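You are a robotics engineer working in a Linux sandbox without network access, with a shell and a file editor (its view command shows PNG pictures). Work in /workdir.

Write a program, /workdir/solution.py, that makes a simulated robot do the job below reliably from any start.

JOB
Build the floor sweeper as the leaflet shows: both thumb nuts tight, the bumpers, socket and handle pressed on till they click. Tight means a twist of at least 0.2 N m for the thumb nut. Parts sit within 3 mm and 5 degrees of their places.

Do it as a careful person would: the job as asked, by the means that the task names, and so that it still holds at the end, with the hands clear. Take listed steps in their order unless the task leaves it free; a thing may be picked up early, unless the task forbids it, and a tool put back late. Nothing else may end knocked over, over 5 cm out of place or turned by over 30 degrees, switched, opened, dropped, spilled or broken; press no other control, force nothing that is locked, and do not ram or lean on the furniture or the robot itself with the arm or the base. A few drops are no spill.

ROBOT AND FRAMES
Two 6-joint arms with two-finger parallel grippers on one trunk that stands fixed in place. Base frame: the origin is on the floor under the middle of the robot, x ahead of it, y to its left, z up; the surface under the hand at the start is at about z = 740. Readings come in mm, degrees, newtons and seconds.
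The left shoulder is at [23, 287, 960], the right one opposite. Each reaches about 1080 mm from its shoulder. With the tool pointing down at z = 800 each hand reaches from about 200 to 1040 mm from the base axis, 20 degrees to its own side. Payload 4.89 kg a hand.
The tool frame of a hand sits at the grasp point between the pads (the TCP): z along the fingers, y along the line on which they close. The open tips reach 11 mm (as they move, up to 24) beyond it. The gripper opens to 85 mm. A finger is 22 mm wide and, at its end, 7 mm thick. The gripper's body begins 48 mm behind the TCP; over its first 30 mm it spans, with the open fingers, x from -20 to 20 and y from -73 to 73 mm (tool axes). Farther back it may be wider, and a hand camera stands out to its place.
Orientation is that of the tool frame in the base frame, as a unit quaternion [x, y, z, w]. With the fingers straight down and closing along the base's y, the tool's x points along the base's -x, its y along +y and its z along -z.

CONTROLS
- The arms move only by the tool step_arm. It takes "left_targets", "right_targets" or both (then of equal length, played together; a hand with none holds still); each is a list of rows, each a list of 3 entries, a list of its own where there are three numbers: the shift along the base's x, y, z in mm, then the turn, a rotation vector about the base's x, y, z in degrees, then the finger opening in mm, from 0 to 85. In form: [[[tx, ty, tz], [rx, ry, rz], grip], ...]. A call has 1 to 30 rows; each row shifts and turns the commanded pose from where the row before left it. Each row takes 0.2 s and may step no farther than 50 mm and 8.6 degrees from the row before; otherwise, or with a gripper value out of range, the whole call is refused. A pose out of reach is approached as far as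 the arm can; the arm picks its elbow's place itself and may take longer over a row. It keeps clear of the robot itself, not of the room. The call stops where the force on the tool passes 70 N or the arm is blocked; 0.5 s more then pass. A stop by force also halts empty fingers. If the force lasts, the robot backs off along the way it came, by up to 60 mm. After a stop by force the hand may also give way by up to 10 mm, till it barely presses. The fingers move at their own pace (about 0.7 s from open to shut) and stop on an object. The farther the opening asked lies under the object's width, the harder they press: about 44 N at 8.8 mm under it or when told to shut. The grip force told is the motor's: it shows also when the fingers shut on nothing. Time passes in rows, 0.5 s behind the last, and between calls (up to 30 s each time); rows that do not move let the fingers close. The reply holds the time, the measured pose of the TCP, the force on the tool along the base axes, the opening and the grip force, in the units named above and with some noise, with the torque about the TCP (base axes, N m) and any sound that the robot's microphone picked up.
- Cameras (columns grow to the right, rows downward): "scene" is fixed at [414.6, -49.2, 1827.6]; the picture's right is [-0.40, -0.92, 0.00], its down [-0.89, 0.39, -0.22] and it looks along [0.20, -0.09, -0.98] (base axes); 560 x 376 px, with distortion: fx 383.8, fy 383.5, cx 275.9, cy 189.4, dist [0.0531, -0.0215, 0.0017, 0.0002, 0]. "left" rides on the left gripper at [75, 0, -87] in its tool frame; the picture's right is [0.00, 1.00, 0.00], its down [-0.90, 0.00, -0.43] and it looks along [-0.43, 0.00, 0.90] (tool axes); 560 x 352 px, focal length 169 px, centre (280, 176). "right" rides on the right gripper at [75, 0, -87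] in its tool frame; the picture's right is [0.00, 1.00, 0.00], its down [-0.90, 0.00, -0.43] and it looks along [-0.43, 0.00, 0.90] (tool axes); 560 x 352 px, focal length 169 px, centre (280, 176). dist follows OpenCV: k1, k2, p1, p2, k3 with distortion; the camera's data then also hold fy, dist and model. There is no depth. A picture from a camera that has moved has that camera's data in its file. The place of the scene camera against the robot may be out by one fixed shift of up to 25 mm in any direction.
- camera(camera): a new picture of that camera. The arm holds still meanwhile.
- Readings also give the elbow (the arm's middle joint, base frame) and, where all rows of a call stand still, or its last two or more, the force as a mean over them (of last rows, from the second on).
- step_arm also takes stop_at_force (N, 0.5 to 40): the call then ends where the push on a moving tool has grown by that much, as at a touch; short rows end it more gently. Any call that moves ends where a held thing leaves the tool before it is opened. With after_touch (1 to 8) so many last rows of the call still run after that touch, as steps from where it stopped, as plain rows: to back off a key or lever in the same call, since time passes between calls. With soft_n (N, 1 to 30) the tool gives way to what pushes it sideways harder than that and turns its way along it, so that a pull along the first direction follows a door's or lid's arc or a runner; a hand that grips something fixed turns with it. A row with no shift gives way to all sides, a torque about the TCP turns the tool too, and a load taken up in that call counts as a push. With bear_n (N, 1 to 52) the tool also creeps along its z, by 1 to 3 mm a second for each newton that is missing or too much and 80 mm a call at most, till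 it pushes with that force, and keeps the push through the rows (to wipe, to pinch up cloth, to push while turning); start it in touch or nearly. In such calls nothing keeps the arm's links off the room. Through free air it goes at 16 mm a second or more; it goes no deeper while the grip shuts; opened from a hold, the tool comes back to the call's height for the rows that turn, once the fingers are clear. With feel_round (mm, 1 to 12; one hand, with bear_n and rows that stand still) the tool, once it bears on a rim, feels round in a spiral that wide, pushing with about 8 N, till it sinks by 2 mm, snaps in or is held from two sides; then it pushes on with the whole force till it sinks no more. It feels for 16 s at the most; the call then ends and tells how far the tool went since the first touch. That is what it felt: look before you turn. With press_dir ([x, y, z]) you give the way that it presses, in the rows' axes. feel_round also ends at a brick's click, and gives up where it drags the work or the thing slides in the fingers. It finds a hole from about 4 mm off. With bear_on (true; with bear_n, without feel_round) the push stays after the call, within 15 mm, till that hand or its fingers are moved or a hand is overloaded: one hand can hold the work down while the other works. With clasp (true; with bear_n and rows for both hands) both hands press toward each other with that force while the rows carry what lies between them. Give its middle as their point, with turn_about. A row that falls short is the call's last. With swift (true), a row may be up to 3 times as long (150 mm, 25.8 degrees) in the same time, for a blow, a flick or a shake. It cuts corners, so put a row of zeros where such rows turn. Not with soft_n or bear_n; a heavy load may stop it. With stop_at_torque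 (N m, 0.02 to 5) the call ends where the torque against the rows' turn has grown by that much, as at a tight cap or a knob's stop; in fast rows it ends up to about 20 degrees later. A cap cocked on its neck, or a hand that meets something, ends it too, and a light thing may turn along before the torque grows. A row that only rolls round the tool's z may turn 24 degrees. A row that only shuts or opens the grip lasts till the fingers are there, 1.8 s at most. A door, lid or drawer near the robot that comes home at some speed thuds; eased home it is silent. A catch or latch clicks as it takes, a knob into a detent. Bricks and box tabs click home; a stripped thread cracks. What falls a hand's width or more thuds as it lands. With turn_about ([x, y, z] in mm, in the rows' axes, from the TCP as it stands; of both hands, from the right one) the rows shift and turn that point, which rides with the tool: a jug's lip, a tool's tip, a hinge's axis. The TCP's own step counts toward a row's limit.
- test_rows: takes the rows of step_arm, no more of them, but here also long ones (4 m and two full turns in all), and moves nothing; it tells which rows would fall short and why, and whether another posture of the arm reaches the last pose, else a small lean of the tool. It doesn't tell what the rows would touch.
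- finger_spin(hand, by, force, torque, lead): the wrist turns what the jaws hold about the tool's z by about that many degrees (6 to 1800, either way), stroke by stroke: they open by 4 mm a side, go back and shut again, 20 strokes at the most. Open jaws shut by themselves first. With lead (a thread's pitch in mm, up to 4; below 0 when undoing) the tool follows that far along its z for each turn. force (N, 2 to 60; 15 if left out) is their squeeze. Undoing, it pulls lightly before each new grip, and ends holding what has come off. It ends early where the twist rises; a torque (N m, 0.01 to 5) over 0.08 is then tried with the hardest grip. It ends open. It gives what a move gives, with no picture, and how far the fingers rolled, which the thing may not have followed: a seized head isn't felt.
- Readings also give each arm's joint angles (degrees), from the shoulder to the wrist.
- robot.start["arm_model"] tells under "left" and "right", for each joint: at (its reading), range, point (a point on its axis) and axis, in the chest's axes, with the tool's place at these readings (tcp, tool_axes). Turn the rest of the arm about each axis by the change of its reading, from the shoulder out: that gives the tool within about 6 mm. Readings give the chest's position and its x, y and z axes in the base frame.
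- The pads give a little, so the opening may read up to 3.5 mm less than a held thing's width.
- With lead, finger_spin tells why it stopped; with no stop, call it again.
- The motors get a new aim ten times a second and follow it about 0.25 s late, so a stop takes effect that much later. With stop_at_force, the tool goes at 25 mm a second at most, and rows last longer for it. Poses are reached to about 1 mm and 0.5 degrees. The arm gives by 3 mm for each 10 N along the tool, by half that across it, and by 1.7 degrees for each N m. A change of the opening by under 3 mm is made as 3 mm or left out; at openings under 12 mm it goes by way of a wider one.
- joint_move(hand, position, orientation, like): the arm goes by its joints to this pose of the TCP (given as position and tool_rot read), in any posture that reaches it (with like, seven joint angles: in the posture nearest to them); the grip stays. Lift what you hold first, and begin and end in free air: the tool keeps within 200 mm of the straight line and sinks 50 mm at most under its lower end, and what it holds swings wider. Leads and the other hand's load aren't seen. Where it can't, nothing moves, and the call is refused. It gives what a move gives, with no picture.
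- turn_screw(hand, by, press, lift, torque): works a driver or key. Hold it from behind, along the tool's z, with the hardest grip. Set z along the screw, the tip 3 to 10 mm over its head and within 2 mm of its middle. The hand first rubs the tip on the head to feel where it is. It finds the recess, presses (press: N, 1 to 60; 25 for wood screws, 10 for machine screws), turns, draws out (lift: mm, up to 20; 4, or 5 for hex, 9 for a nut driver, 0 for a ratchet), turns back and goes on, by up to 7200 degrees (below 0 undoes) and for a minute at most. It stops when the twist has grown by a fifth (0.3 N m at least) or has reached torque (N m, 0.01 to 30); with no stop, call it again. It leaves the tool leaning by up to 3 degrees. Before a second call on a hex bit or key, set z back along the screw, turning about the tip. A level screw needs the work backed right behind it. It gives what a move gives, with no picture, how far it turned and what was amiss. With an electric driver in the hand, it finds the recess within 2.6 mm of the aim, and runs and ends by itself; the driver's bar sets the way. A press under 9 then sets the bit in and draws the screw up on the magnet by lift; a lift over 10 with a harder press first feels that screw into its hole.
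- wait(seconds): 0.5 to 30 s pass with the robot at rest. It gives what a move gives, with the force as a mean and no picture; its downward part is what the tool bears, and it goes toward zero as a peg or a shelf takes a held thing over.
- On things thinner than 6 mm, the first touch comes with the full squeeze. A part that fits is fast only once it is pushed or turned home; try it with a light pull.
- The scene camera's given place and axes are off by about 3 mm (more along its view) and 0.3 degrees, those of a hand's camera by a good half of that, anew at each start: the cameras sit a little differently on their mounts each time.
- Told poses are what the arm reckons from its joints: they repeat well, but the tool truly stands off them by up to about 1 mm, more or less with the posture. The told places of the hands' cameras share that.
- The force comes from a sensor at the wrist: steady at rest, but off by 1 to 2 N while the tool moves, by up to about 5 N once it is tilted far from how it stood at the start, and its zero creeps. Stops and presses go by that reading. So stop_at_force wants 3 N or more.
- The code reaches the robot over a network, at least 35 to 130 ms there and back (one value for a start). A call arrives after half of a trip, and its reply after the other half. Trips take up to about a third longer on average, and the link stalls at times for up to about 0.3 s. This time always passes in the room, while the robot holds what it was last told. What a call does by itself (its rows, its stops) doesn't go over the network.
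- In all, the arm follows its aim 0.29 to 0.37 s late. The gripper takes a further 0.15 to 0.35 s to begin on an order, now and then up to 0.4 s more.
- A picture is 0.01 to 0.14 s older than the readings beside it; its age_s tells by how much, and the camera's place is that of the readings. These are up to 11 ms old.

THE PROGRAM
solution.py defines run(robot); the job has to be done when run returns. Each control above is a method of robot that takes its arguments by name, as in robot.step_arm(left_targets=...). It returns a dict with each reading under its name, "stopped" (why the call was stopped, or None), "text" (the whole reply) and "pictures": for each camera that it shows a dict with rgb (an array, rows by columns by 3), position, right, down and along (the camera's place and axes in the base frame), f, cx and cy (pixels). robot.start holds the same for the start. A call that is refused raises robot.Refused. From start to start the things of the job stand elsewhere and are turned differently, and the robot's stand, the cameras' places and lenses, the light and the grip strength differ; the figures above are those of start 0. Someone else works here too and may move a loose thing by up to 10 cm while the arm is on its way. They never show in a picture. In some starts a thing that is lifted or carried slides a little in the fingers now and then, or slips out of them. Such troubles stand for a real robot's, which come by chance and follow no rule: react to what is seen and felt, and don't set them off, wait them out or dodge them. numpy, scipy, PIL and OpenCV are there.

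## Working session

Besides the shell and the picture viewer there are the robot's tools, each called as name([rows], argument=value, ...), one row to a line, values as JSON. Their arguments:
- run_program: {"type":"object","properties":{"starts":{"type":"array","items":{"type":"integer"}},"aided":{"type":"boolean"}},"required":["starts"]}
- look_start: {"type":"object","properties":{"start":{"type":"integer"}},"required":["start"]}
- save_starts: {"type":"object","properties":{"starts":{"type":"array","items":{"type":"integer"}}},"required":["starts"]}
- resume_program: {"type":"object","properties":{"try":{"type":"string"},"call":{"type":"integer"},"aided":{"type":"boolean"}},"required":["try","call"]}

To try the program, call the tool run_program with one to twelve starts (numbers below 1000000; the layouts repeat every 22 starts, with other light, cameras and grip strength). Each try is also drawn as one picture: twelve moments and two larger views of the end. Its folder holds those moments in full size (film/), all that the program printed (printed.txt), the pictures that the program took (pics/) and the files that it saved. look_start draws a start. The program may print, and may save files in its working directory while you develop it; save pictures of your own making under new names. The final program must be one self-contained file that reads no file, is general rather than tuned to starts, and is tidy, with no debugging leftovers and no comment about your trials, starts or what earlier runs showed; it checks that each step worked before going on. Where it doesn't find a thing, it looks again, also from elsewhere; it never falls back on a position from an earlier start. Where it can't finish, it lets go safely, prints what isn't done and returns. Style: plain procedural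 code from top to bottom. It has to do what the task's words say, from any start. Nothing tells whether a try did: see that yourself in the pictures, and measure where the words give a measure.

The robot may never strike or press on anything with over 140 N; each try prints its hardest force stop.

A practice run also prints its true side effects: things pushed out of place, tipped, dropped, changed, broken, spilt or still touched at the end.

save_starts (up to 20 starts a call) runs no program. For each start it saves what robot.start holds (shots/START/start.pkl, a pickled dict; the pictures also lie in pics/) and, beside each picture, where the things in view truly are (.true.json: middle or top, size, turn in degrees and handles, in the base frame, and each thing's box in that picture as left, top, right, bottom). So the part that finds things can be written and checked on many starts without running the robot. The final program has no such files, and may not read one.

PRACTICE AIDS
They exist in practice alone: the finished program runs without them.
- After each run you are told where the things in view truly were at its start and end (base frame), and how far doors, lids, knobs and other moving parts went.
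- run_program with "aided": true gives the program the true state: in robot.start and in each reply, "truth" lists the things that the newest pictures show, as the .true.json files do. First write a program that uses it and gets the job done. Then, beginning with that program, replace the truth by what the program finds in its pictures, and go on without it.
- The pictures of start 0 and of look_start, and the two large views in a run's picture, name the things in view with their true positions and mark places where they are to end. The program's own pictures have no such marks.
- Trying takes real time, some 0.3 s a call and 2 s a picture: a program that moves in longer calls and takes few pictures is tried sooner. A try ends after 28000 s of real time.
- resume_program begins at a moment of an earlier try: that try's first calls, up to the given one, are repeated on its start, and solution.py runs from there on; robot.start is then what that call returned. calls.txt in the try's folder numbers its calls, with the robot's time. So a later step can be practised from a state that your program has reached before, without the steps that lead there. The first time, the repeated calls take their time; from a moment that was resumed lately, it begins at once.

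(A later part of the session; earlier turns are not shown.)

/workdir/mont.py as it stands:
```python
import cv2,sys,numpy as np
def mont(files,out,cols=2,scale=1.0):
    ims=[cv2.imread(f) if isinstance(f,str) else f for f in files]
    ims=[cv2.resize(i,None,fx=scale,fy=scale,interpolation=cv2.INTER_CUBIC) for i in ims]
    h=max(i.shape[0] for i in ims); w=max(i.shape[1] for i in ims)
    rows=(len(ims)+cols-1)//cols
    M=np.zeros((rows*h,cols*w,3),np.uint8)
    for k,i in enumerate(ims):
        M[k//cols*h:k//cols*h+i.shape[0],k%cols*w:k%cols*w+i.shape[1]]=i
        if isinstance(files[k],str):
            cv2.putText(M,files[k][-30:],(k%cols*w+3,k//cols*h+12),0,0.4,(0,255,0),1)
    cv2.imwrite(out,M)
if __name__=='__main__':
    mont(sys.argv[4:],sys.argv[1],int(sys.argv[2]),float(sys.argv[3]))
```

View /workdir/v/b.png

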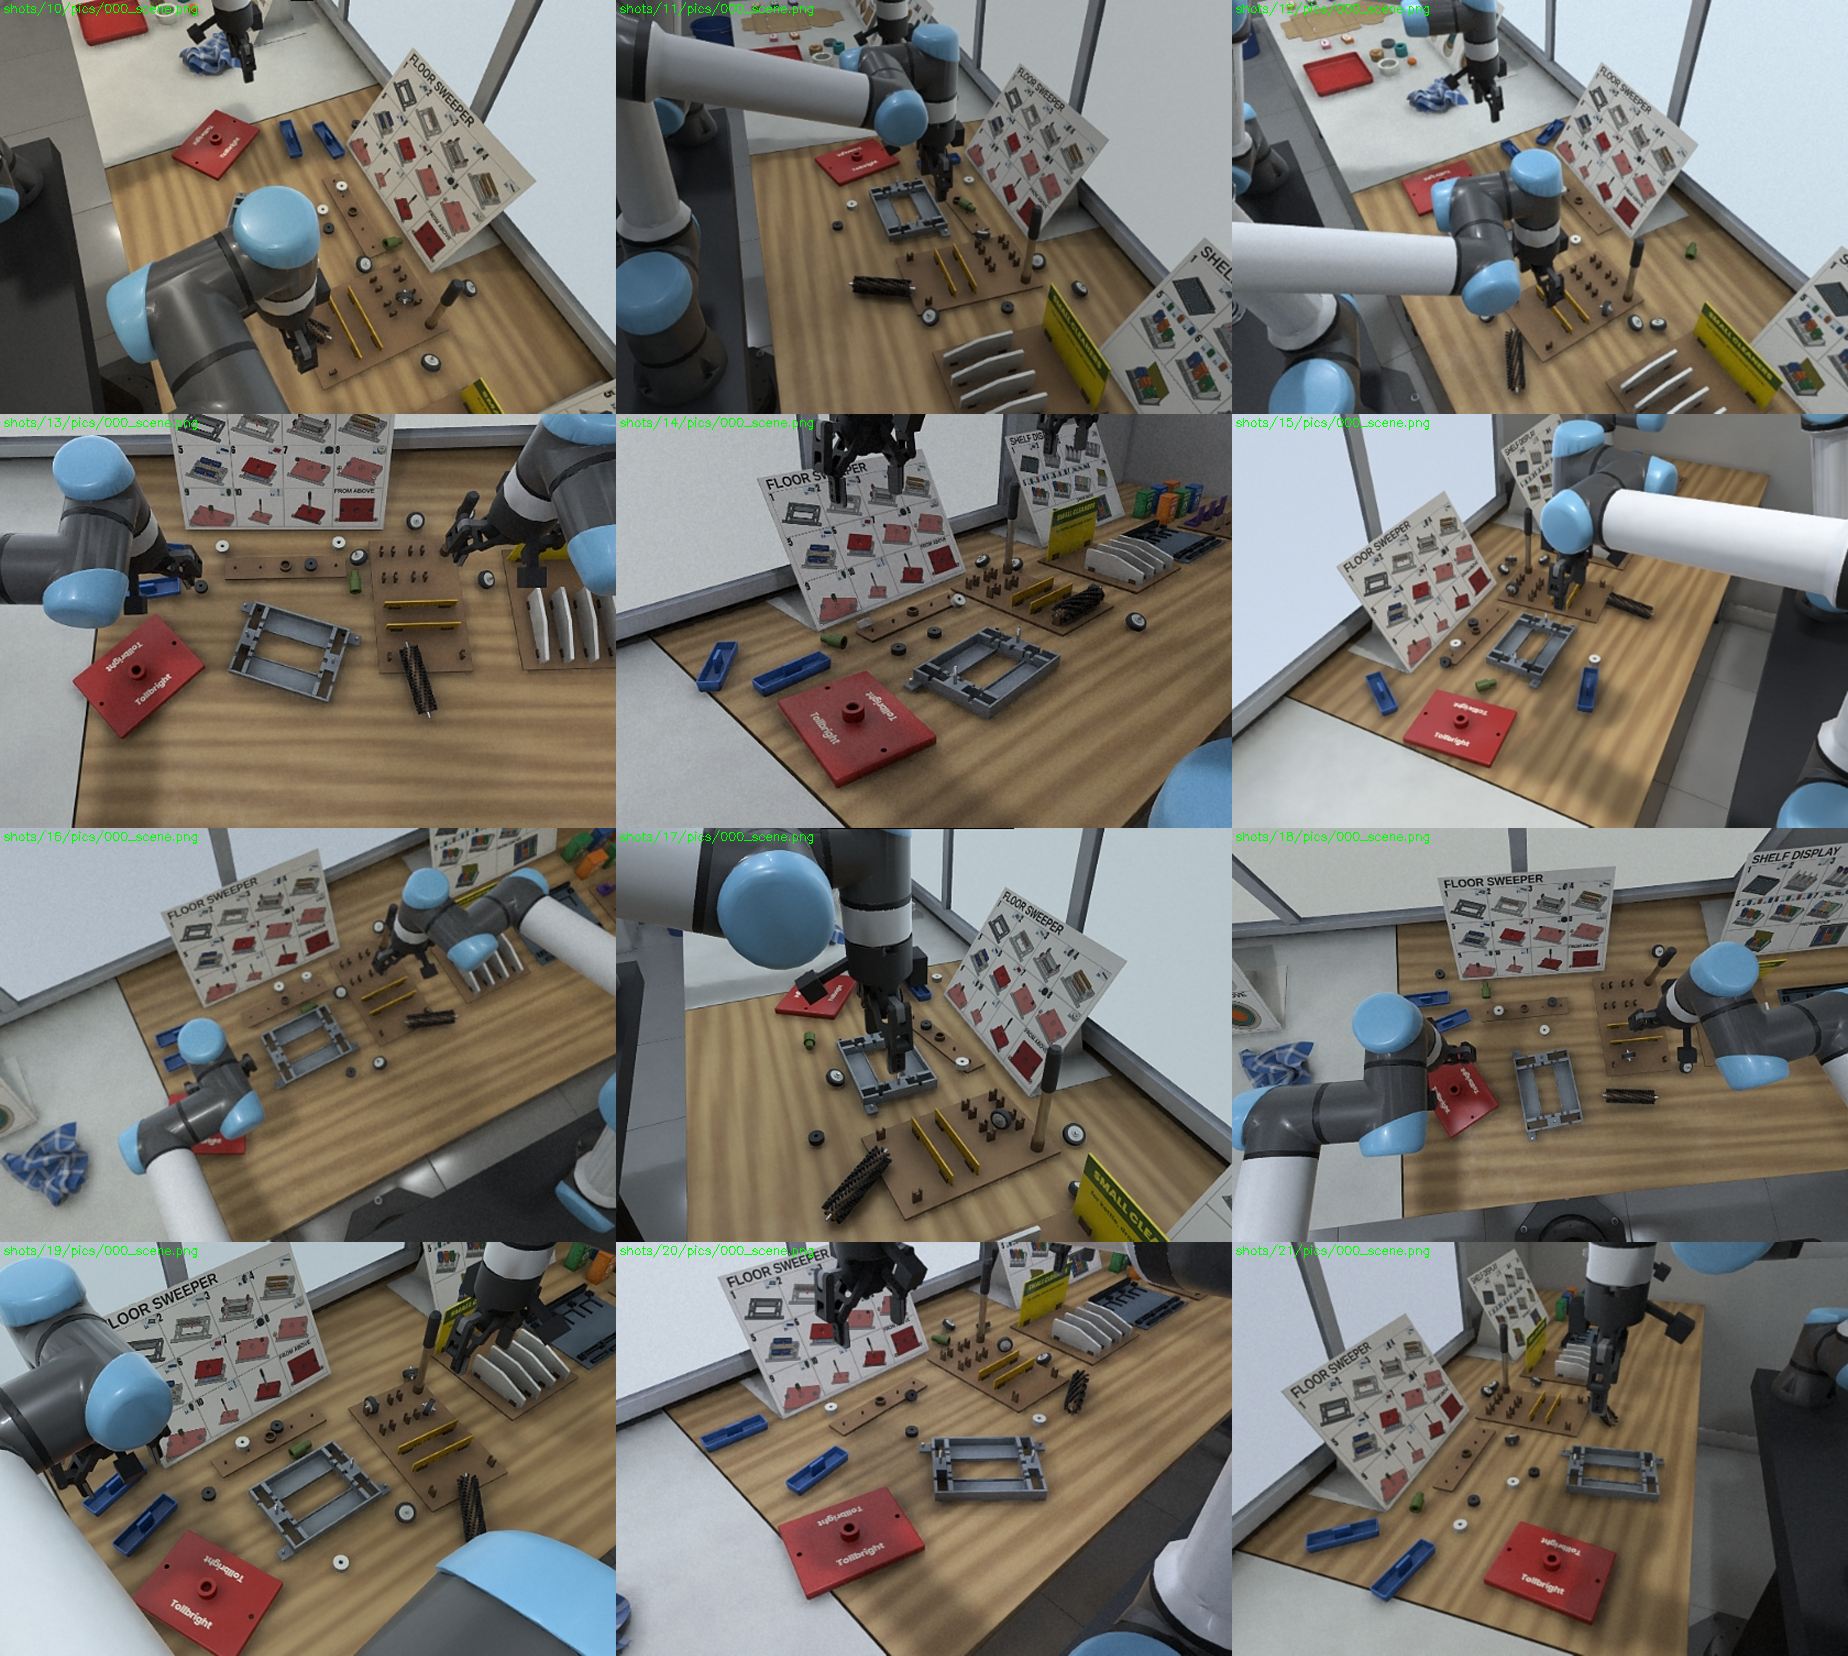

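```bash
cd /workdir; 
python3 - <<'E'
import json,pickle
for s in range(22):
    T={}
    for c in ['scene','left','right']:
        for t in json.load(open(f'shots/{s}/pics/000_{c}.true.json'))['things']:
            T[(t['name'],tuple(t['centre']))]=t
    d=pickle.load(open(f'shots/{s}/start.pkl','rb')); p=d['pictures']
    print('==',s,[int(x) for x in d['left_position']],[int(x) for x in d['right_position']],p['left']['f'],p['right']['f'],d['chest position'][2],p['left']['rgb'].shape[0], 'dist' in p['left'])
    if s>=4: print('   '+'; '.join('%s %d,%d,%d y%d t%d'%(T[k]['name'].split()[-1][:2],*T[k]['centre'],T[k]['yaw'],T[k]['tilt']) if T[k]['tilt'] or k[0].split()[-1] not in('nut','bumper') else '%s %d,%d,%d'%(T[k]['name'].split()[-1][:2],*T[k]['centre']) for k in sorted(T)))
E
```

```text
== 0 [602, 131, 1038] [575, -374, 1046] 169.1 169.1 960.0 352 False
== 1 [510, 232, 1092] [678, -254, 983] 169.1 169.1 960.0 352 False
== 2 [565, 218, 1017] [670, -316, 1060] 169.1 169.1 960.1 352 False
== 3 [564, 298, 1031] [638, -262, 983] 169.1 169.1 960.1 352 False
== 4 [612, 359, 1034] [548, -113, 1083] 169.1 169.1 959.9 352 False
   co 695,-145,761 y-90 t0; co 742,-145,761 y-90 t0; ro 635,-145,769 y-90 t0; bu 747,212,747; bu 764,-283,747; wh 540,-122,754 y61 t115; wh 843,-40,759 y-173 t65; wh 850,-261,754 y-161 t62; wh 914,-115,754 y-108 t121; pa 759,411,756 y148 t0; pa 920,415,756 y-100 t0; so 891,68,752 y-76 t90; ch 572,119,768 y14 t0; co 577,357,757 y107 t0; nu 762,308,747; nu 840,162,755
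== 5 [555, 219, 1028] [602, -181, 1001] 169.1 169.1 960.1 352 False
   co 595,-195,761 y-90 t0; co 642,-195,761 y-90 t0; ro 439,-179,758 y25 t0; bu 414,142,747; bu 776,66,747; wh 551,-215,766 y104 t9; wh 610,-305,754 y54 t63; wh 733,-210,766 y155 t9; wh 843,-268,754 y65 t121; pa 642,392,756 y114 t0; pa 855,366,756 y-179 t0; so 725,67,771 y-95 t0; ch 581,90,768 y-97 t0; co 460,405,757 y-88 t0; nu 704,244,747; nu 715,-74,747
== 6 [549, 106, 990] [619, -342, 1029] 169.1 169.1 960.1 352 False
   co 645,-345,761 y-90 t0; co 692,-345,761 y-90 t0; ro 507,-259,763 y-7 t4; bu 818,128,747; bu 970,-324,747; wh 617,-459,754 y-36 t121; wh 766,-512,754 y96 t99; wh 805,-471,754 y165 t63; wh 858,-341,754 y177 t75; pa 743,171,756 y-94 t0; pa 862,239,756 y25 t0; so 416,-46,752 y-147 t90; ch 667,-77,768 y-92 t0; co 568,231,757 y35 t0; nu 462,-122,747; nu 549,-136,747
== 7 [541, 146, 1026] [600, -388, 1060] 169.1 169.1 959.8 352 False
   co 595,-345,761 y-90 t0; co 642,-345,761 y-90 t0; ro 444,-247,758 y-67 t0; bu 725,-137,755; bu 771,-474,747; wh 426,-64,754 y19 t105; wh 486,-366,754 y-116 t105; wh 649,-455,754 y2 t121; wh 814,-358,754 y-180 t63; pa 695,131,756 y87 t0; pa 702,256,756 y-14 t0; so 791,18,752 y86 t90; ch 587,-75,768 y-90 t0; co 482,195,757 y87 t0; nu 758,-30,755; nu 772,89,747
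== 8 [720, 337, 996] [717, -285, 1004] 169.1 169.1 959.8 352 False
   co 661,-294,761 y-66 t0; co 704,-275,761 y-66 t0; ro 642,-184,758 y-154 t0; bu 816,-44,747; bu 948,257,747; wh 543,-279,757 y21 t49; wh 736,-200,769 y-66 t0; wh 959,-325,754 y-86 t62; wh 1011,-239,755 y-71 t112; pa 825,233,756 y-79 t0; pa 951,362,756 y140 t0; so 809,55,752 y-155 t90; ch 606,-20,768 y179 t0; co 618,229,757 y43 t0; nu 782,129,747; nu 908,150,752 y61 t47
== 9 [619, 206, 1034] [611, -386, 997] 169.1 169.1 960.0 352 False
   co 645,-345,761 y-90 t0; co 692,-345,761 y-90 t0; ro 506,-134,758 y-80 t0; bu 806,-140,752 y-21 t24; bu 810,-82,751 y-53 t21; wh 496,-396,754 y21 t121; wh 746,-470,754 y-101 t62; wh 822,-169,759 y-176 t95; wh 852,-355,755 y-140 t86; pa 642,186,756 y97 t0; pa 757,208,756 y-109 t0; so 886,210,752 y14 t90; ch 643,-86,768 y-88 t0; co 452,171,757 y86 t0; nu 776,-27,755; nu 980,-358,747
== 10 [643, 362, 1013] [510, -232, 1039] 169.1 169.1 960.0 352 False
   co 643,-188,761 y-89 t0; co 690,-187,761 y-89 t0; ro 561,-144,766 y-51 t0; bu 726,95,747; bu 797,136,755; wh 749,-76,754 y119 t121; wh 769,-317,754 y-125 t62; wh 787,-183,766 y-121 t9; wh 929,-216,754 y159 t121; pa 744,342,756 y-98 t0; pa 836,296,756 y93 t0; so 838,-53,754 y42 t73; ch 552,87,768 y-122 t0; co 555,408,757 y-144 t0; nu 717,43,747; nu 933,318,747
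== 11 [612, 176, 1023] [561, -297, 1016] 169.1 169.1 960.1 352 False
   co 595,-295,761 y-90 t0; co 642,-295,761 y-90 t0; ro 451,-297,762 y-26 t4; bu 449,17,747; bu 780,30,747; wh 527,-402,754 y23 t120; wh 727,-196,754 y-117 t90; wh 813,-318,754 y37 t100; wh 861,-421,754 y168 t121; pa 729,140,756 y3 t0; pa 744,265,756 y56 t0; so 730,-88,760 y-168 t90; ch 579,-46,768 y91 t0; co 506,215,757 y-163 t0; nu 398,-55,747; nu 691,-422,747
== 12 [612, 95, 1031] [467, -398, 991] 169.1 169.1 960.0 352 False
   co 548,-334,761 y-87 t0; co 595,-331,761 y-87 t0; ro 414,-397,758 y-115 t0; bu 713,-177,747; bu 778,-7,755; wh 412,-265,754 y0 t121; wh 652,-396,766 y125 t9; wh 692,-454,754 y147 t62; wh 734,-482,754 y-102 t62; pa 741,205,756 y-88 t0; pa 892,243,756 y-153 t0; so 947,-356,752 y-143 t90; ch 530,-28,768 y-3 t0; co 495,184,757 y178 t0; nu 620,-183,747; nu 723,32,747
== 13 [590, 262, 1000] [574, -223, 1089] 169.1 169.1 959.8 352 False
   co 595,-195,761 y-90 t0; co 642,-195,761 y-90 t0; ro 487,-174,764 y12 t6; bu 788,202,747; bu 790,-42,747; wh 694,-336,754 y70 t62; wh 753,-81,754 y-124 t111; wh 836,-207,754 y13 t121; wh 852,-316,754 y23 t62; pa 694,349,756 y98 t0; pa 779,328,756 y-97 t0; so 699,-70,752 y179 t90; ch 552,65,768 y70 t0; co 518,353,757 y-48 t0; nu 698,243,747; nu 737,19,755
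== 14 [606, 255, 1056] [589, -169, 1063] 169.1 169.1 960.1 352 False
   co 595,-195,761 y-90 t0; co 642,-195,761 y-90 t0; ro 535,-195,769 y-90 t0; bu 728,-59,753 y-165 t36; bu 784,141,753 y-42 t30; wh 434,-236,754 y-14 t121; wh 554,-294,758 y74 t57; wh 774,-304,754 y-101 t121; wh 841,-265,754 y-130 t75; pa 728,331,756 y90 t0; pa 833,407,756 y-39 t0; so 771,223,752 y-158 t90; ch 517,93,768 y94 t0; co 562,334,757 y-9 t0; nu 669,67,747; nu 669,155,747
== 15 [530, 182, 1083] [683, -343, 1000] 169.1 169.1 960.0 352 False
   co 682,-238,761 y-85 t0; co 729,-234,761 y-85 t0; ro 527,-251,758 y172 t0; bu 535,-14,747; bu 865,94,755; wh 838,-365,754 y-176 t121; wh 844,-169,769 y-85 t0; wh 923,-261,754 y32 t62; wh 930,-322,754 y116 t62; pa 512,87,756 y-75 t0; pa 930,305,756 y-34 t0; so 728,179,752 y49 t90; ch 695,10,768 y-90 t0; co 715,308,757 y6 t0; nu 855,155,751 y11 t41; nu 871,2,755
== 16 [565, 303, 1021] [640, -165, 1030] 169.1 169.1 959.8 352 False
   co 645,-195,761 y-90 t0; co 692,-195,761 y-90 t0; ro 557,-260,766 y70 t0; bu 827,-26,751 y-68 t20; bu 836,56,747; wh 515,-80,754 y-143 t121; wh 742,-86,754 y3 t82; wh 834,-315,754 y177 t89; wh 872,-284,754 y-81 t75; pa 763,359,756 y-91 t0; pa 833,353,756 y-94 t0; so 739,12,752 y-177 t90; ch 650,67,768 y-90 t0; co 577,388,757 y-118 t0; nu 529,-1,747; nu 740,-344,747
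== 17 [654, 280, 1032] [559, -330, 1011] 169.1 169.1 959.9 352 False
   co 636,-310,761 y-85 t0; co 683,-306,761 y-85 t0; ro 507,-331,763 y35 t5; bu 788,-116,755; bu 895,259,747; wh 536,-60,754 y146 t62; wh 775,-295,766 y30 t9; wh 820,-463,754 y-147 t91; wh 881,-363,754 y74 t121; pa 756,237,756 y-97 t0; pa 822,232,756 y-88 t0; so 513,83,752 y78 t90; ch 641,-55,768 y-90 t0; co 579,291,757 y-123 t0; nu 468,-202,747; nu 774,42,755
== 18 [624, 265, 1076] [659, -174, 1047] 169.1 169.1 959.9 352 False
   co 695,-201,761 y-90 t0; co 742,-201,761 y-90 t0; ro 545,-161,758 y82 t0; bu 752,43,747; bu 820,165,755; wh 609,-325,754 y35 t115; wh 653,-174,766 y-175 t9; wh 745,-340,754 y53 t75; wh 952,-312,754 y27 t62; pa 801,311,756 y-73 t0; pa 876,366,756 y91 t0; so 887,197,752 y-179 t90; ch 586,54,768 y-175 t0; co 611,299,757 y28 t0; nu 830,13,755; nu 951,325,747
== 19 [682, 351, 1030] [538, -154, 1068] 169.1 169.1 960.0 352 False
   co 571,-193,761 y-97 t0; co 618,-198,761 y-97 t0; ro 450,-146,763 y142 t5; bu 509,106,747; bu 823,107,755; wh 517,-49,754 y-31 t62; wh 671,-251,766 y-155 t9; wh 743,-157,769 y-97 t0; wh 771,-296,758 y154 t37; pa 772,342,756 y-71 t0; pa 878,352,756 y108 t0; so 747,19,752 y91 t90; ch 645,60,768 y-90 t0; co 596,316,757 y24 t0; nu 764,219,747; nu 818,28,755
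== 20 [551, 275, 1089] [572, -231, 1032] 169.1 169.1 960.0 352 False
   co 645,-195,761 y-90 t0; co 692,-195,761 y-90 t0; ro 509,-244,758 y-64 t0; bu 508,-111,747; bu 835,187,747; wh 645,-304,754 y-151 t121; wh 738,-269,766 y-37 t9; wh 858,-322,754 y158 t117; wh 920,-256,754 y62 t62; pa 692,317,756 y-81 t0; pa 896,378,756 y-95 t0; so 881,-187,752 y-160 t90; ch 483,83,768 y49 t0; co 524,368,757 y75 t0; nu 659,111,747; nu 751,32,752 y-114 t46
== 21 [496, 258, 1093] [546, -126, 1057] 169.1 169.1 960.0 352 False
   co 695,-195,761 y-90 t0; co 742,-195,761 y-90 t0; ro 566,-235,762 y-53 t6; bu 697,120,747; bu 751,273,747; wh 758,-34,754 y123 t62; wh 797,-346,754 y54 t75; wh 910,-276,754 y-170 t62; wh 915,-236,754 y17 t98; pa 798,398,756 y78 t0; pa 953,366,756 y38 t0; so 866,241,752 y107 t90; ch 494,17,768 y10 t0; co 549,313,757 y-5 t0; nu 664,71,747; nu 756,200,747
```

```bash
cd /workdir; cat > lib0.py <<'E'
import numpy as np, cv2, pickle, json, time
from scipy.spatial.transform import Rotation as Rot
S={}
DOWN=np.diag([-1.,1,-1])
def rz(a): return Rot.from_euler('z',a,degrees=True).as_matrix()
def ry(a): return Rot.from_euler('y',a,degrees=True).as_matrix()
def rx(a): return Rot.from_euler('x',a,degrees=True).as_matrix()
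def pose(h):
    r=S['r']; return np.array(r[h+'_position'],float),Rot.from_quat(r[h+'_tool_rot']).as_matrix()
def brief(h):
    r=S['r']; return '%s t=%.1f p=%s F=%s T=%s gap=%s gf=%s stop=%s'%(h,r['clock'],r[h+'_position'],r[h+'_force'],r[h+'_wrist_torque'],r[h+'_finger_gap'],r[h+'_finger_force'],r['stopped'])
def init(robot):
    S['robot']=robot; S['r']=robot.start; S['g']={h:robot.start[h+'_finger_gap'] if robot.start[h+'_finger_force']<5 else 0 for h in('left','right')}; S['n']=0
    S['g']={h:min(85,v) for h,v in S['g'].items()}
def step(h,rows,**k):
    S['r']=S['robot'].step_arm(**{h+'_targets':rows},**k); S['g'][h]=rows[-1][2]
    if S['r']['stopped']: print('STOP',S['r']['stopped'])
    return S['r']
def go(h,p=None,R=None,g=None,v=45,w=8,**k):
    p0,R0=pose(h)
    p=p0 if p is None else np.array(p,float); R=R0 if R is None else R
    g=S['g'][h] if g is None else g
    rv=Rot.from_matrix(R@R0.T).as_rotvec(degrees=True)
    n=int(max(1,np.ceil(np.linalg.norm(p-p0)/v),np.ceil(np.linalg.norm(rv)/w)))
    rows=[[((p-p0)/n).tolist(),(rv/n).tolist(),float(g)]]*n
    for i in range(0,n,30):
        r=step(h,rows[i:i+30],**k)
        if r['stopped']: break
    return r
def grip(h,g): return step(h,[[[0,0,0],[0,0,0],float(g)]]*3)
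def shot(h,name):
    r=S['robot'].camera(camera=h); p=r['pictures'][h]
    d=dict(p); d['truth']=r.get('truth'); d['tool']=pose(h) if h!='scene' else None; d['gap']=S['r'].get(h+'_finger_gap')
    pickle.dump(d,open('%03d_%s.pkl'%(S['n'],name),'wb')); S['n']+=1
    return r
CAM=np.array([75,0,-87.])
def view(h,tgt,dist,yaw,tilt,name,off=10):
    """camera looks at tgt from dist; tilt: line of sight from vertical (toward heading yaw)"""
    d=rz(yaw)@ry(-tilt)@np.array([0,0,-1.])
    R=rz(yaw)@ry(-(tilt-off))@DOWN
    p=np.array(tgt)-d*dist-R@CAM
    go(h,p,R); print(name,np.round(p),brief(h)); return shot(h,name)
E
cat > e1.py <<'E'
def run(robot):
    init(robot)
    print(robot.start.get('truth'))
    print([m for m in dir(robot) if not m.startswith('_')])
    h='left'
    go(h,[600,50,1050])
    r=view(h,[930,-50,860],260,0,65,'leaf',0)
    print(r.keys()); print(r['text']); print(S['r']['text'])
    for z,x in((935,975),(860,935),(790,895)):
        for y in (90,0,-90,-180):
            view(h,[x,y,z],150,0,55,'leaf',0)
    go(h,[600,-84,1000],DOWN)
    c=np.array([628,-84,760])
    view(h,c,250,0,0,'ch',0)
    view(h,c,160,0,0,'ch',0)
    for dy in(-85,85):
        for dx in(-45,0,45):
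            view(h,c+[dx,dy,0],160,0,0,'ch',0)
    go(h,[600,-84,950],DOWN)
    for yaw in(-90,-45,0,45,90):
        view(h,c,230,yaw,45,'cho',15)
    go(h,[600,-84,1000],DOWN)
E
cat lib0.py e1.py > solution.py
python3 - <<'E'
import pickle,numpy as np
d=pickle.load(open('shots/0/start.pkl','rb'))['pictures']['scene']
def ray(d,u,v): return d['right']*(u-d['cx'])/d['f']+d['down']*(v-d['cy'])/d['f']+d['along']
for u,v,z in((513,437,745),(895,265,745),(342,160,950),(342,160,1000),(342,160,1050)):
    r=ray(d,u/3,v/3); print(d['position']+r*(z-d['position'][2])/r[2])
E
```

```text
[881.35485155  86.25721633 745.        ]
[ 898.83556286 -335.85064416  745.        ]
[1082.97381971  108.07295782  950.        ]
[1044.89418094   99.11255685 1000.        ]
[1006.81454217   90.15215588 1050.        ]
```

```bash
cd /workdir; python3 - <<'E'
s=open('e1.py').read()
s=s.replace("[930,-50,860],260,0,65","[945,-125,895],280,0,70").replace("((935,975),(860,935),(790,895))","((965,970),(880,940),(795,910))").replace("(90,0,-90,-180)","(30,-75,-175,-280)").replace("150,0,55,'leaf',0","165,0,58,'leaf',0")
s=s.replace("    go(h,[600,50,1050])","    go('right',[400,-600,1100])\n    go(h,[600,50,1050])")
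open('e1.py','w').write(s)
E
cat lib0.py e1.py > solution.py
```

```text
(no output)
```

run_program(starts=[0], aided=true)

```text
start 0: the program ran to its end; ended at 54 s after 57 calls; force stops 0; side effects: none; picture: runs/003_start0/film.png
truly, at the start (base frame, mm): sweeper chassis middle [628.0, -84.0, 768.0], turned -95.0 degrees; brush roller middle [441.0, -427.0, 759.0], turned -43.0 degrees; drive wheel middle [932.0, -430.0, 754.0], turned 139.0 degrees; drive wheel middle [668.0, -450.0, 754.0], turned 143.0 degrees; drive wheel middle [779.0, -447.0, 754.0], turned 130.0 degrees; drive wheel middle [867.0, -486.0, 754.0], turned 53.0 degrees; brush comb middle [645.0, -345.0, 761.0], turned -90.0 degrees; dust pan middle [664.0, 96.0, 756.0], turned -3.0 degrees; brush comb middle [692.0, -345.0, 761.0], turned -90.0 degrees; dust pan middle [868.0, 181.0, 756.0], turned -132.0 degrees; sweeper cover middle [505.0, 225.0, 757.0], turned 5.0 degrees; thumb nut middle [766.0, 117.0, 747.0], turned 156.0 degrees; corner bumper middle [775.0, -137.0, 755.0], turned 2.0 degrees; thumb nut middle [481.0, -75.0, 747.0], turned -174.0 degrees; corner bumper middle [426.0, -220.0, 747.0], turned 175.0 degrees; handle socket middle [770.0, -42.0, 760.0], turned 19.0 degrees
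truly, at the end (base frame, mm): sweeper chassis middle [628.0, -84.0, 768.0], turned -95.0 degrees; brush roller middle [441.0, -427.0, 759.0], turned -43.0 degrees; drive wheel middle [932.0, -430.0, 754.0], turned 139.0 degrees; drive wheel middle [668.0, -450.0, 754.0], turned 143.0 degrees; drive wheel middle [779.0, -447.0, 754.0], turned 130.0 degrees; drive wheel middle [867.0, -486.0, 754.0], turned 53.0 degrees; brush comb middle [645.0, -345.0, 761.0], turned -90.0 degrees; dust pan middle [664.0, 96.0, 756.0], turned -3.0 degrees; brush comb middle [692.0, -345.0, 761.0], turned -90.0 degrees; dust pan middle [868.0, 181.0, 756.0], turned -132.0 degrees; sweeper cover middle [505.0, 225.0, 757.0], turned 5.0 degrees; thumb nut middle [766.0, 117.0, 747.0], turned 156.0 degrees; corner bumper middle [775.0, -137.0, 755.0], turned 2.0 degrees; thumb nut middle [481.0, -75.0, 747.0], turned -174.0 degrees; corner bumper middle [426.0, -220.0, 747.0], turned 175.0 degrees; handle socket middle [770.0, -42.0, 760.0], turned 19.0 degrees
-75.8, 984.6] F=[-1.4, -0.2, -0.4] T=[0.1, -0.19, -0.07] gap=85.1 gf=0.0 stop=None
leaf [ 914. -175.  985.] left t=16.4 p=[913.4, -174.4, 984.3] F=[-2.2, -0.4, -0.8] T=[0.12, -0.28, -0.05] gap=85.1 gf=0.1 stop=None
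leaf [ 914. -280.  985.] left t=17.5 p=[913.5, -181.7, 984.7] F=[-1.2, -0.3, -0.8] T=[0.14, -0.24, -0.04] gap=85.1 gf=0.1 stop=None
leaf [884.  30. 900.] left t=19.6 p=[883.4, 29.8, 901.0] F=[-2.2, -0.8, -0.9] T=[0.14, -0.33, 0.01] gap=85.1 gf=0.0 stop=None
leaf [884. -75. 900.] left t=21.0 p=[883.4, -74.5, 899.5] F=[-1.7, -0.7, -0.2] T=[0.14, -0.19, -0.01] gap=85.1 gf=0.0 stop=None
leaf [ 884. -175.  900.] left t=22.6 p=[884.0, -174.9, 899.1] F=[-1.9, -0.8, -0.2] T=[0.14, -0.18, 0.03] gap=85.1 gf=0.1 stop=None
leaf [ 884. -280.  900.] left t=23.9 p=[882.0, -219.9, 899.5] F=[-1.6, -0.1, -0.4] T=[0.11, -0.24, -0.07] gap=85.1 gf=0.1 stop=None
ch [703. -84. 923.] left t=27.9 p=[703.0, -83.5, 923.3] F=[-0.4, -0.6, 0.1] T=[0.06, -0.04, -0.02] gap=85.1 gf=0.1 stop=None
ch [703. -84. 833.] left t=29.3 p=[703.2, -84.8, 833.4] F=[0.2, 0.1, 0.2] T=[-0.01, 0.04, -0.03] gap=85.1 gf=0.0 stop=None
ch [ 658. -169.  833.] left t=30.7 p=[657.6, -168.7, 833.0] F=[-0.6, 0.2, -0.6] T=[-0.06, -0.07, -0.02] gap=85.1 gf=0.0 stop=None
ch [ 703. -169.  833.] left t=31.9 p=[702.5, -169.6, 833.0] F=[-0.4, -0.6, -0.4] T=[0.07, -0.04, -0.02] gap=85.1 gf=0.1 stop=None
ch [ 748. -169.  833.] left t=33.1 p=[748.8, -168.9, 833.2] F=[0.3, -0.4, -0.3] T=[0.06, 0.04, -0.05] gap=85.1 gf=0.1 stop=None
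ch [658.   1. 833.] left t=34.9 p=[657.8, 0.9, 832.6] F=[0.2, 0.1, -0.8] T=[0.0, 0.05, -0.03] gap=85.1 gf=0.0 stop=None
ch [703.   1. 833.] left t=36.1 p=[702.8, 1.2, 833.4] F=[0.2, -0.4, -0.2] T=[0.05, 0.03, -0.03] gap=85.1 gf=0.0 stop=None
ch [748.   1. 833.] left t=37.4 p=[747.9, 1.0, 832.9] F=[0.1, 0.7, -0.3] T=[-0.12, 0.01, -0.03] gap=85.1 gf=0.1 stop=None
cho [628. -30. 885.] left t=42.3 p=[628.0, -29.5, 885.3] F=[1.3, 0.8, -0.1] T=[-0.07, 0.15, -0.15] gap=85.1 gf=0.0 stop=None
cho [590. -46. 885.] left t=44.3 p=[589.3, -46.1, 885.3] F=[0.9, -0.8, -0.3] T=[0.15, 0.08, -0.06] gap=85.1 gf=0.0 stop=None
cho [574. -84. 885.] left t=46.4 p=[574.1, -84.1, 884.2] F=[-0.9, -1.7, 0.7] T=[0.25, -0.1, 0.06] gap=85.1 gf=0.1 stop=None
cho [ 590. -122.  885.] left t=48.4 p=[589.2, -122.3, 884.4] F=[-2.5, -0.2, -0.4] T=[0.04, -0.35, -0.14] gap=85.1 gf=0.0 stop=None
cho [ 628. -138.  885.] left t=50.4 p=[628.5, -138.2, 884.8] F=[-2.6, 0.6, -0.7] T=[-0.08, -0.34, -0.16] gap=85.1 gf=0.1 stop=None
```

```bash
cd /workdir; ls runs/003_start0 runs/003_start0/pics | head -80 | tr '\n' ' '; sed -n 2,45p runs/003_start0/printed.txt | cut -c1-600; head -5 runs/003_start0/calls.txt|cut -c1-300; python3 mont.py v/a.png 1 3 $(ls runs/003_start0/pics/*left.png | sed -n 2p)
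```

```text
runs/003_start0: 000_leaf.pkl 001_leaf.pkl 002_leaf.pkl 003_leaf.pkl 004_leaf.pkl 005_leaf.pkl 006_leaf.pkl 007_leaf.pkl 008_leaf.pkl 009_leaf.pkl 010_leaf.pkl 011_leaf.pkl 012_leaf.pkl 013_ch.pkl 014_ch.pkl 015_ch.pkl 016_ch.pkl 017_ch.pkl 018_ch.pkl 019_ch.pkl 020_ch.pkl 021_cho.pkl 022_cho.pkl 023_cho.pkl 024_cho.pkl 025_cho.pkl calls.txt film film.png pics printed.txt solution.py  runs/003_start0/pics: 000_left.json 000_left.png 000_right.json 000_right.png 000_scene.json 000_scene.png 005_left.json 005_left.png 007_left.json 007_left.png 009_left.json 009_left.png 011_left.json 011_left.png 014_left.json 014_left.png 016_left.json 016_left.png 018_left.json 018_left.png 020_left.json 020_left.png 023_left.json 023_left.png 025_left.json 025_left.png 027_left.json 027_left.png 030_left.json 030_left.png 032_left.json 032_left.png 036_left.json 036_left.png 038_left.json 038_left.png 040_left.json 040_left.png 042_left.json 042_left.png 045_left.json 045_left.png 047_left.json 047_left.png 049_left.json ['Refused', 'start']
leaf [ 789. -125. 1031.] left t=5.9 p=[788.2, -125.3, 1032.6] F=[-1.7, 0.1, -0.5] T=[0.09, -0.2, -0.13] gap=85.1 gf=0.1 stop=None
dict_keys(['stopped', 'text', 'taken', 'truth', 'pictures'])
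taken
clock: 5.9
left_position: [788.2, -125.3, 1032.6]
left_tool_rot: [0.004, 0.82, -0.001, 0.572]
left_force: [-1.7, 0.1, -0.5]
left_wrist_torque: [0.09, -0.2, -0.13]
left_finger_gap: 85.1
left_finger_force: 0.1
left_joint angles: [36.9, 53.5, 0.0, 65.1, 183.9, 124.0, 14.2]
left_elbow: [329.0, 209.1, 1213.1]
right_position: [399.4, -600.5, 1100.2]
right_tool_rot: [0.001, 1.0, 0.0, 0.001]
right_force: [-0.3, 0.0, 0.2]
right_wrist_torque: [-0.01, -0.03, 0.01]
right_finger_gap: 85.1
right_finger_force: 0.1
right_joint angles: [-48.4, -18.0, 0.0, 111.2, 93.3, 89.9, -48.4]
right_elbow: [-21.8, -317.1, 1363.9]
left joints allow a turn about the tool's z of: [190.0, -160.0]
chest position: [-0.1, -0.2, 960.0]
chest axes: [[1.0, -0.0001, 0.0], [0.0001, 1.0, 0.0001], [0.0, -0.0001, 1.0]]
leaf [ 944.   30. 1070.] left t=7.7 p=[943.9, 30.7, 1069.9] F=[-1.9, -0.1, -0.4] T=[0.1, -0.25, -0.08] gap=85.1 gf=0.0 stop=None
leaf [ 944.  -75. 1070.] left t=9.4 p=[943.6, -75.5, 1070.0] F=[-1.7, -0.4, -0.7] T=[0.13, -0.25, -0.05] gap=85.1 gf=0.1 stop=None
leaf [ 944. -175. 1070.] left t=10.6 p=[941.8, -129.3, 1068.7] F=[-1.4, -0.6, -0.8] T=[0.15, -0.21, 0.0] gap=85.1 gf=0.0 stop=None
leaf [ 944. -280. 1070.] left t=11.6 p=[940.6, -130.9, 1069.0] F=[-2.1, -0.8, -0.6] T=[0.15, -0.27, 0.02] gap=85.1 gf=0.0 stop=None
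leaf [914.  30. 985.] left t=13.5 p=[913.7, 30.6, 985.2] F=[-2.1, 0.3, -0.6] T=[0.08, -0.28, -0.1] gap=85.1 gf=0.1 stop=None
leaf [914. -75. 985.] left t=15.0 p=[913.7, -75.8, 984.6] F=[-1.4, -0.2, -0.4] T=[0.1, -0.19, -0.07] gap=85.1 gf=0.0 stop=None
leaf [ 914. -175.  985.] left t=16.4 p=[913.4, -174.4, 984.3] F=[-2.2, -0.4, -0.8] T=[0.12, -0.28, -0.05] gap=85.1 gf=0.1 stop=None
leaf [ 914. -280.  985.] left t=17.5 p=[913.5, -181.7, 984.7] F=[-1.2, -0.3, -0.8] T=[0.14, -0.24, -0.04] gap=85.1 gf=0.1 stop=None
leaf [884.  30. 900.] left t=19.6 p=[883.4, 29.8, 901.0] F=[-2.2, -0.8, -0.9] T=[0.14, -0.33, 0.01] gap=85.1 gf=0.0 stop=None
leaf [884. -75. 900.] left t=21.0 p=[883.4, -74.5, 899.5] F=[-1.7, -0.7, -0.2] T=[0.14, -0.19, -0.01] gap=85.1 gf=0.0 stop=None
leaf [ 884. -175.  900.] left t=22.6 p=[884.0, -174.9, 899.1] F=[-1.9, -0.8, -0.2] T=[0.14, -0.18, 0.03] gap=85.1 gf=0.1 stop=None
leaf [ 884. -280.  900.] left t=23.9 p=[882.0, -219.9, 899.5] F=[-1.6, -0.1, -0.4] T=[0.11, -0.24, -0.07] gap=85.1 gf=0.1 stop=None
ch [703. -84. 923.] left t=27.9 p=[703.0, -83.5, 923.3] F=[-0.4, -0.6, 0.1] T=[0.06, -0.04, -0.02] gap=85.1 gf=0.1 stop=None
ch [703. -84. 833.] left t=29.3 p=[703.2, -84.8, 833.4] F=[0.2, 0.1, 0.2] T=[-0.01, 0.04, -0.03] gap=85.1 gf=0.0 stop=None
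ch [ 658. -169.  833.] left t=30.7 p=[657.6, -168.7, 833.0] F=[-0.6, 0.2, -0.6] T=[-0.06, -0.07, -0.02] gap=85.1 gf=0.0 stop=None
ch [ 703. -169.  833.] left t=31.9 p=[702.5, -169.6, 833.0] F=[-0.4, -0.6, -0.4] T=[0.07, -0.04, -0.02] gap=85.1 gf=0.1 stop=None
ch [ 748. -169.  833.] left t=33.1 p=[748.8, -168.9, 833.2] F=[0.3, -0.4, -0.3] T=[0.06, 0.04, -0.05] gap=85.1 gf=0.1 stop=None
ch [658.   1. 833.] left t=34.9 p=[657.8, 0.9, 832.6] F=[0.2, 0.1, -0.8] T=[0.0, 0.05, -0.03] gap=85.1 gf=0.0 stop=None
ch [703.   1. 833.] left t=36.1 p=[702.8, 1.2, 833.4] F=[0.2, -0.4, -0.2] T=[0.05, 0.03, -0.03] gap=85.1 gf=0.0 stop=None
ch [748.   1. 833.] left t=37.4 p=[747.9, 1.0, 832.9] F=[0.1, 0.7, -0.3] T=[-0.12, 0.01, -0.03] gap=85.1 gf=0.1 stop=None
1 2.2 s step_arm
2 3.3 s step_arm
3 5.9 s step_arm
4 5.9 s camera
5 7.7 s step_arm
```

```bash
cd /workdir; cat > pv.py <<'E'
import sys,pickle,glob,cv2,numpy as np
from mont import mont
def L(f): return pickle.load(open(f,'rb'))
def bgr(f): return np.ascontiguousarray(L(f)['rgb'][:,:,::-1])
if __name__=='__main__':
    out,cols,sc,crop=sys.argv[1:5]
    ims=[]
    for f in sys.argv[5:]:
        i=bgr(f) if f.endswith('pkl') else cv2.imread(f)
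        if crop not in('-','r'):
            x0,y0,x1,y1=map(int,crop.rstrip('r').split(',')); i=i[y0:y1,x0:x1]
        if crop.endswith('r'): i=i[::-1,::-1]
        ims.append(np.ascontiguousarray(i))
    mont(ims,out,int(cols),float(sc))
E
python3 pv.py v/a.png 1 4 100,30,460,300r runs/003_start0/000_leaf.pkl; python3 pv.py v/b.png 2 2.4 80,30,480,260r runs/003_start0/00{1,3,5,7}_leaf.pkl runs/003_start0/0{09,12}_leaf.pkl; head -1 runs/003_start0/printed.txt | cut -c1-700
```

```text
[{'name': 'sweeper chassis', 'centre': [628.0, -84.0, 768.0], 'size': [248.0, 150.0, 57.0], 'yaw': -95.0, 'tilt': 0, 'foot_top_z': [740.0, 797.0]}, {'name': 'brush roller', 'centre': [441.0, -427.0, 759.0], 'size': [147.0, 36.0, 36.0], 'yaw': -43.0, 'tilt': 71, 'foot_top_z': [735.0, 782.0]}, {'name': 'drive wheel', 'centre': [932.0, -430.0, 754.0], 'size': [30.0, 38.0, 38.0], 'yaw': 139.0, 'tilt': 121, 'foot_top_z': [730.0, 778.0]}, {'name': 'drive wheel', 'centre': [668.0, -450.0, 754.0], 'size': [30.0, 38.0, 38.0], 'yaw': 143.0, 'tilt': 111, 'foot_top_z': [727.0, 781.0]}, {'name': 'drive wheel', 'centre': [779.0, -447.0, 754.0], 'size': [30.0, 38.0, 38.0], 'yaw': 130.0, 'tilt': 62, 'foot_t
```

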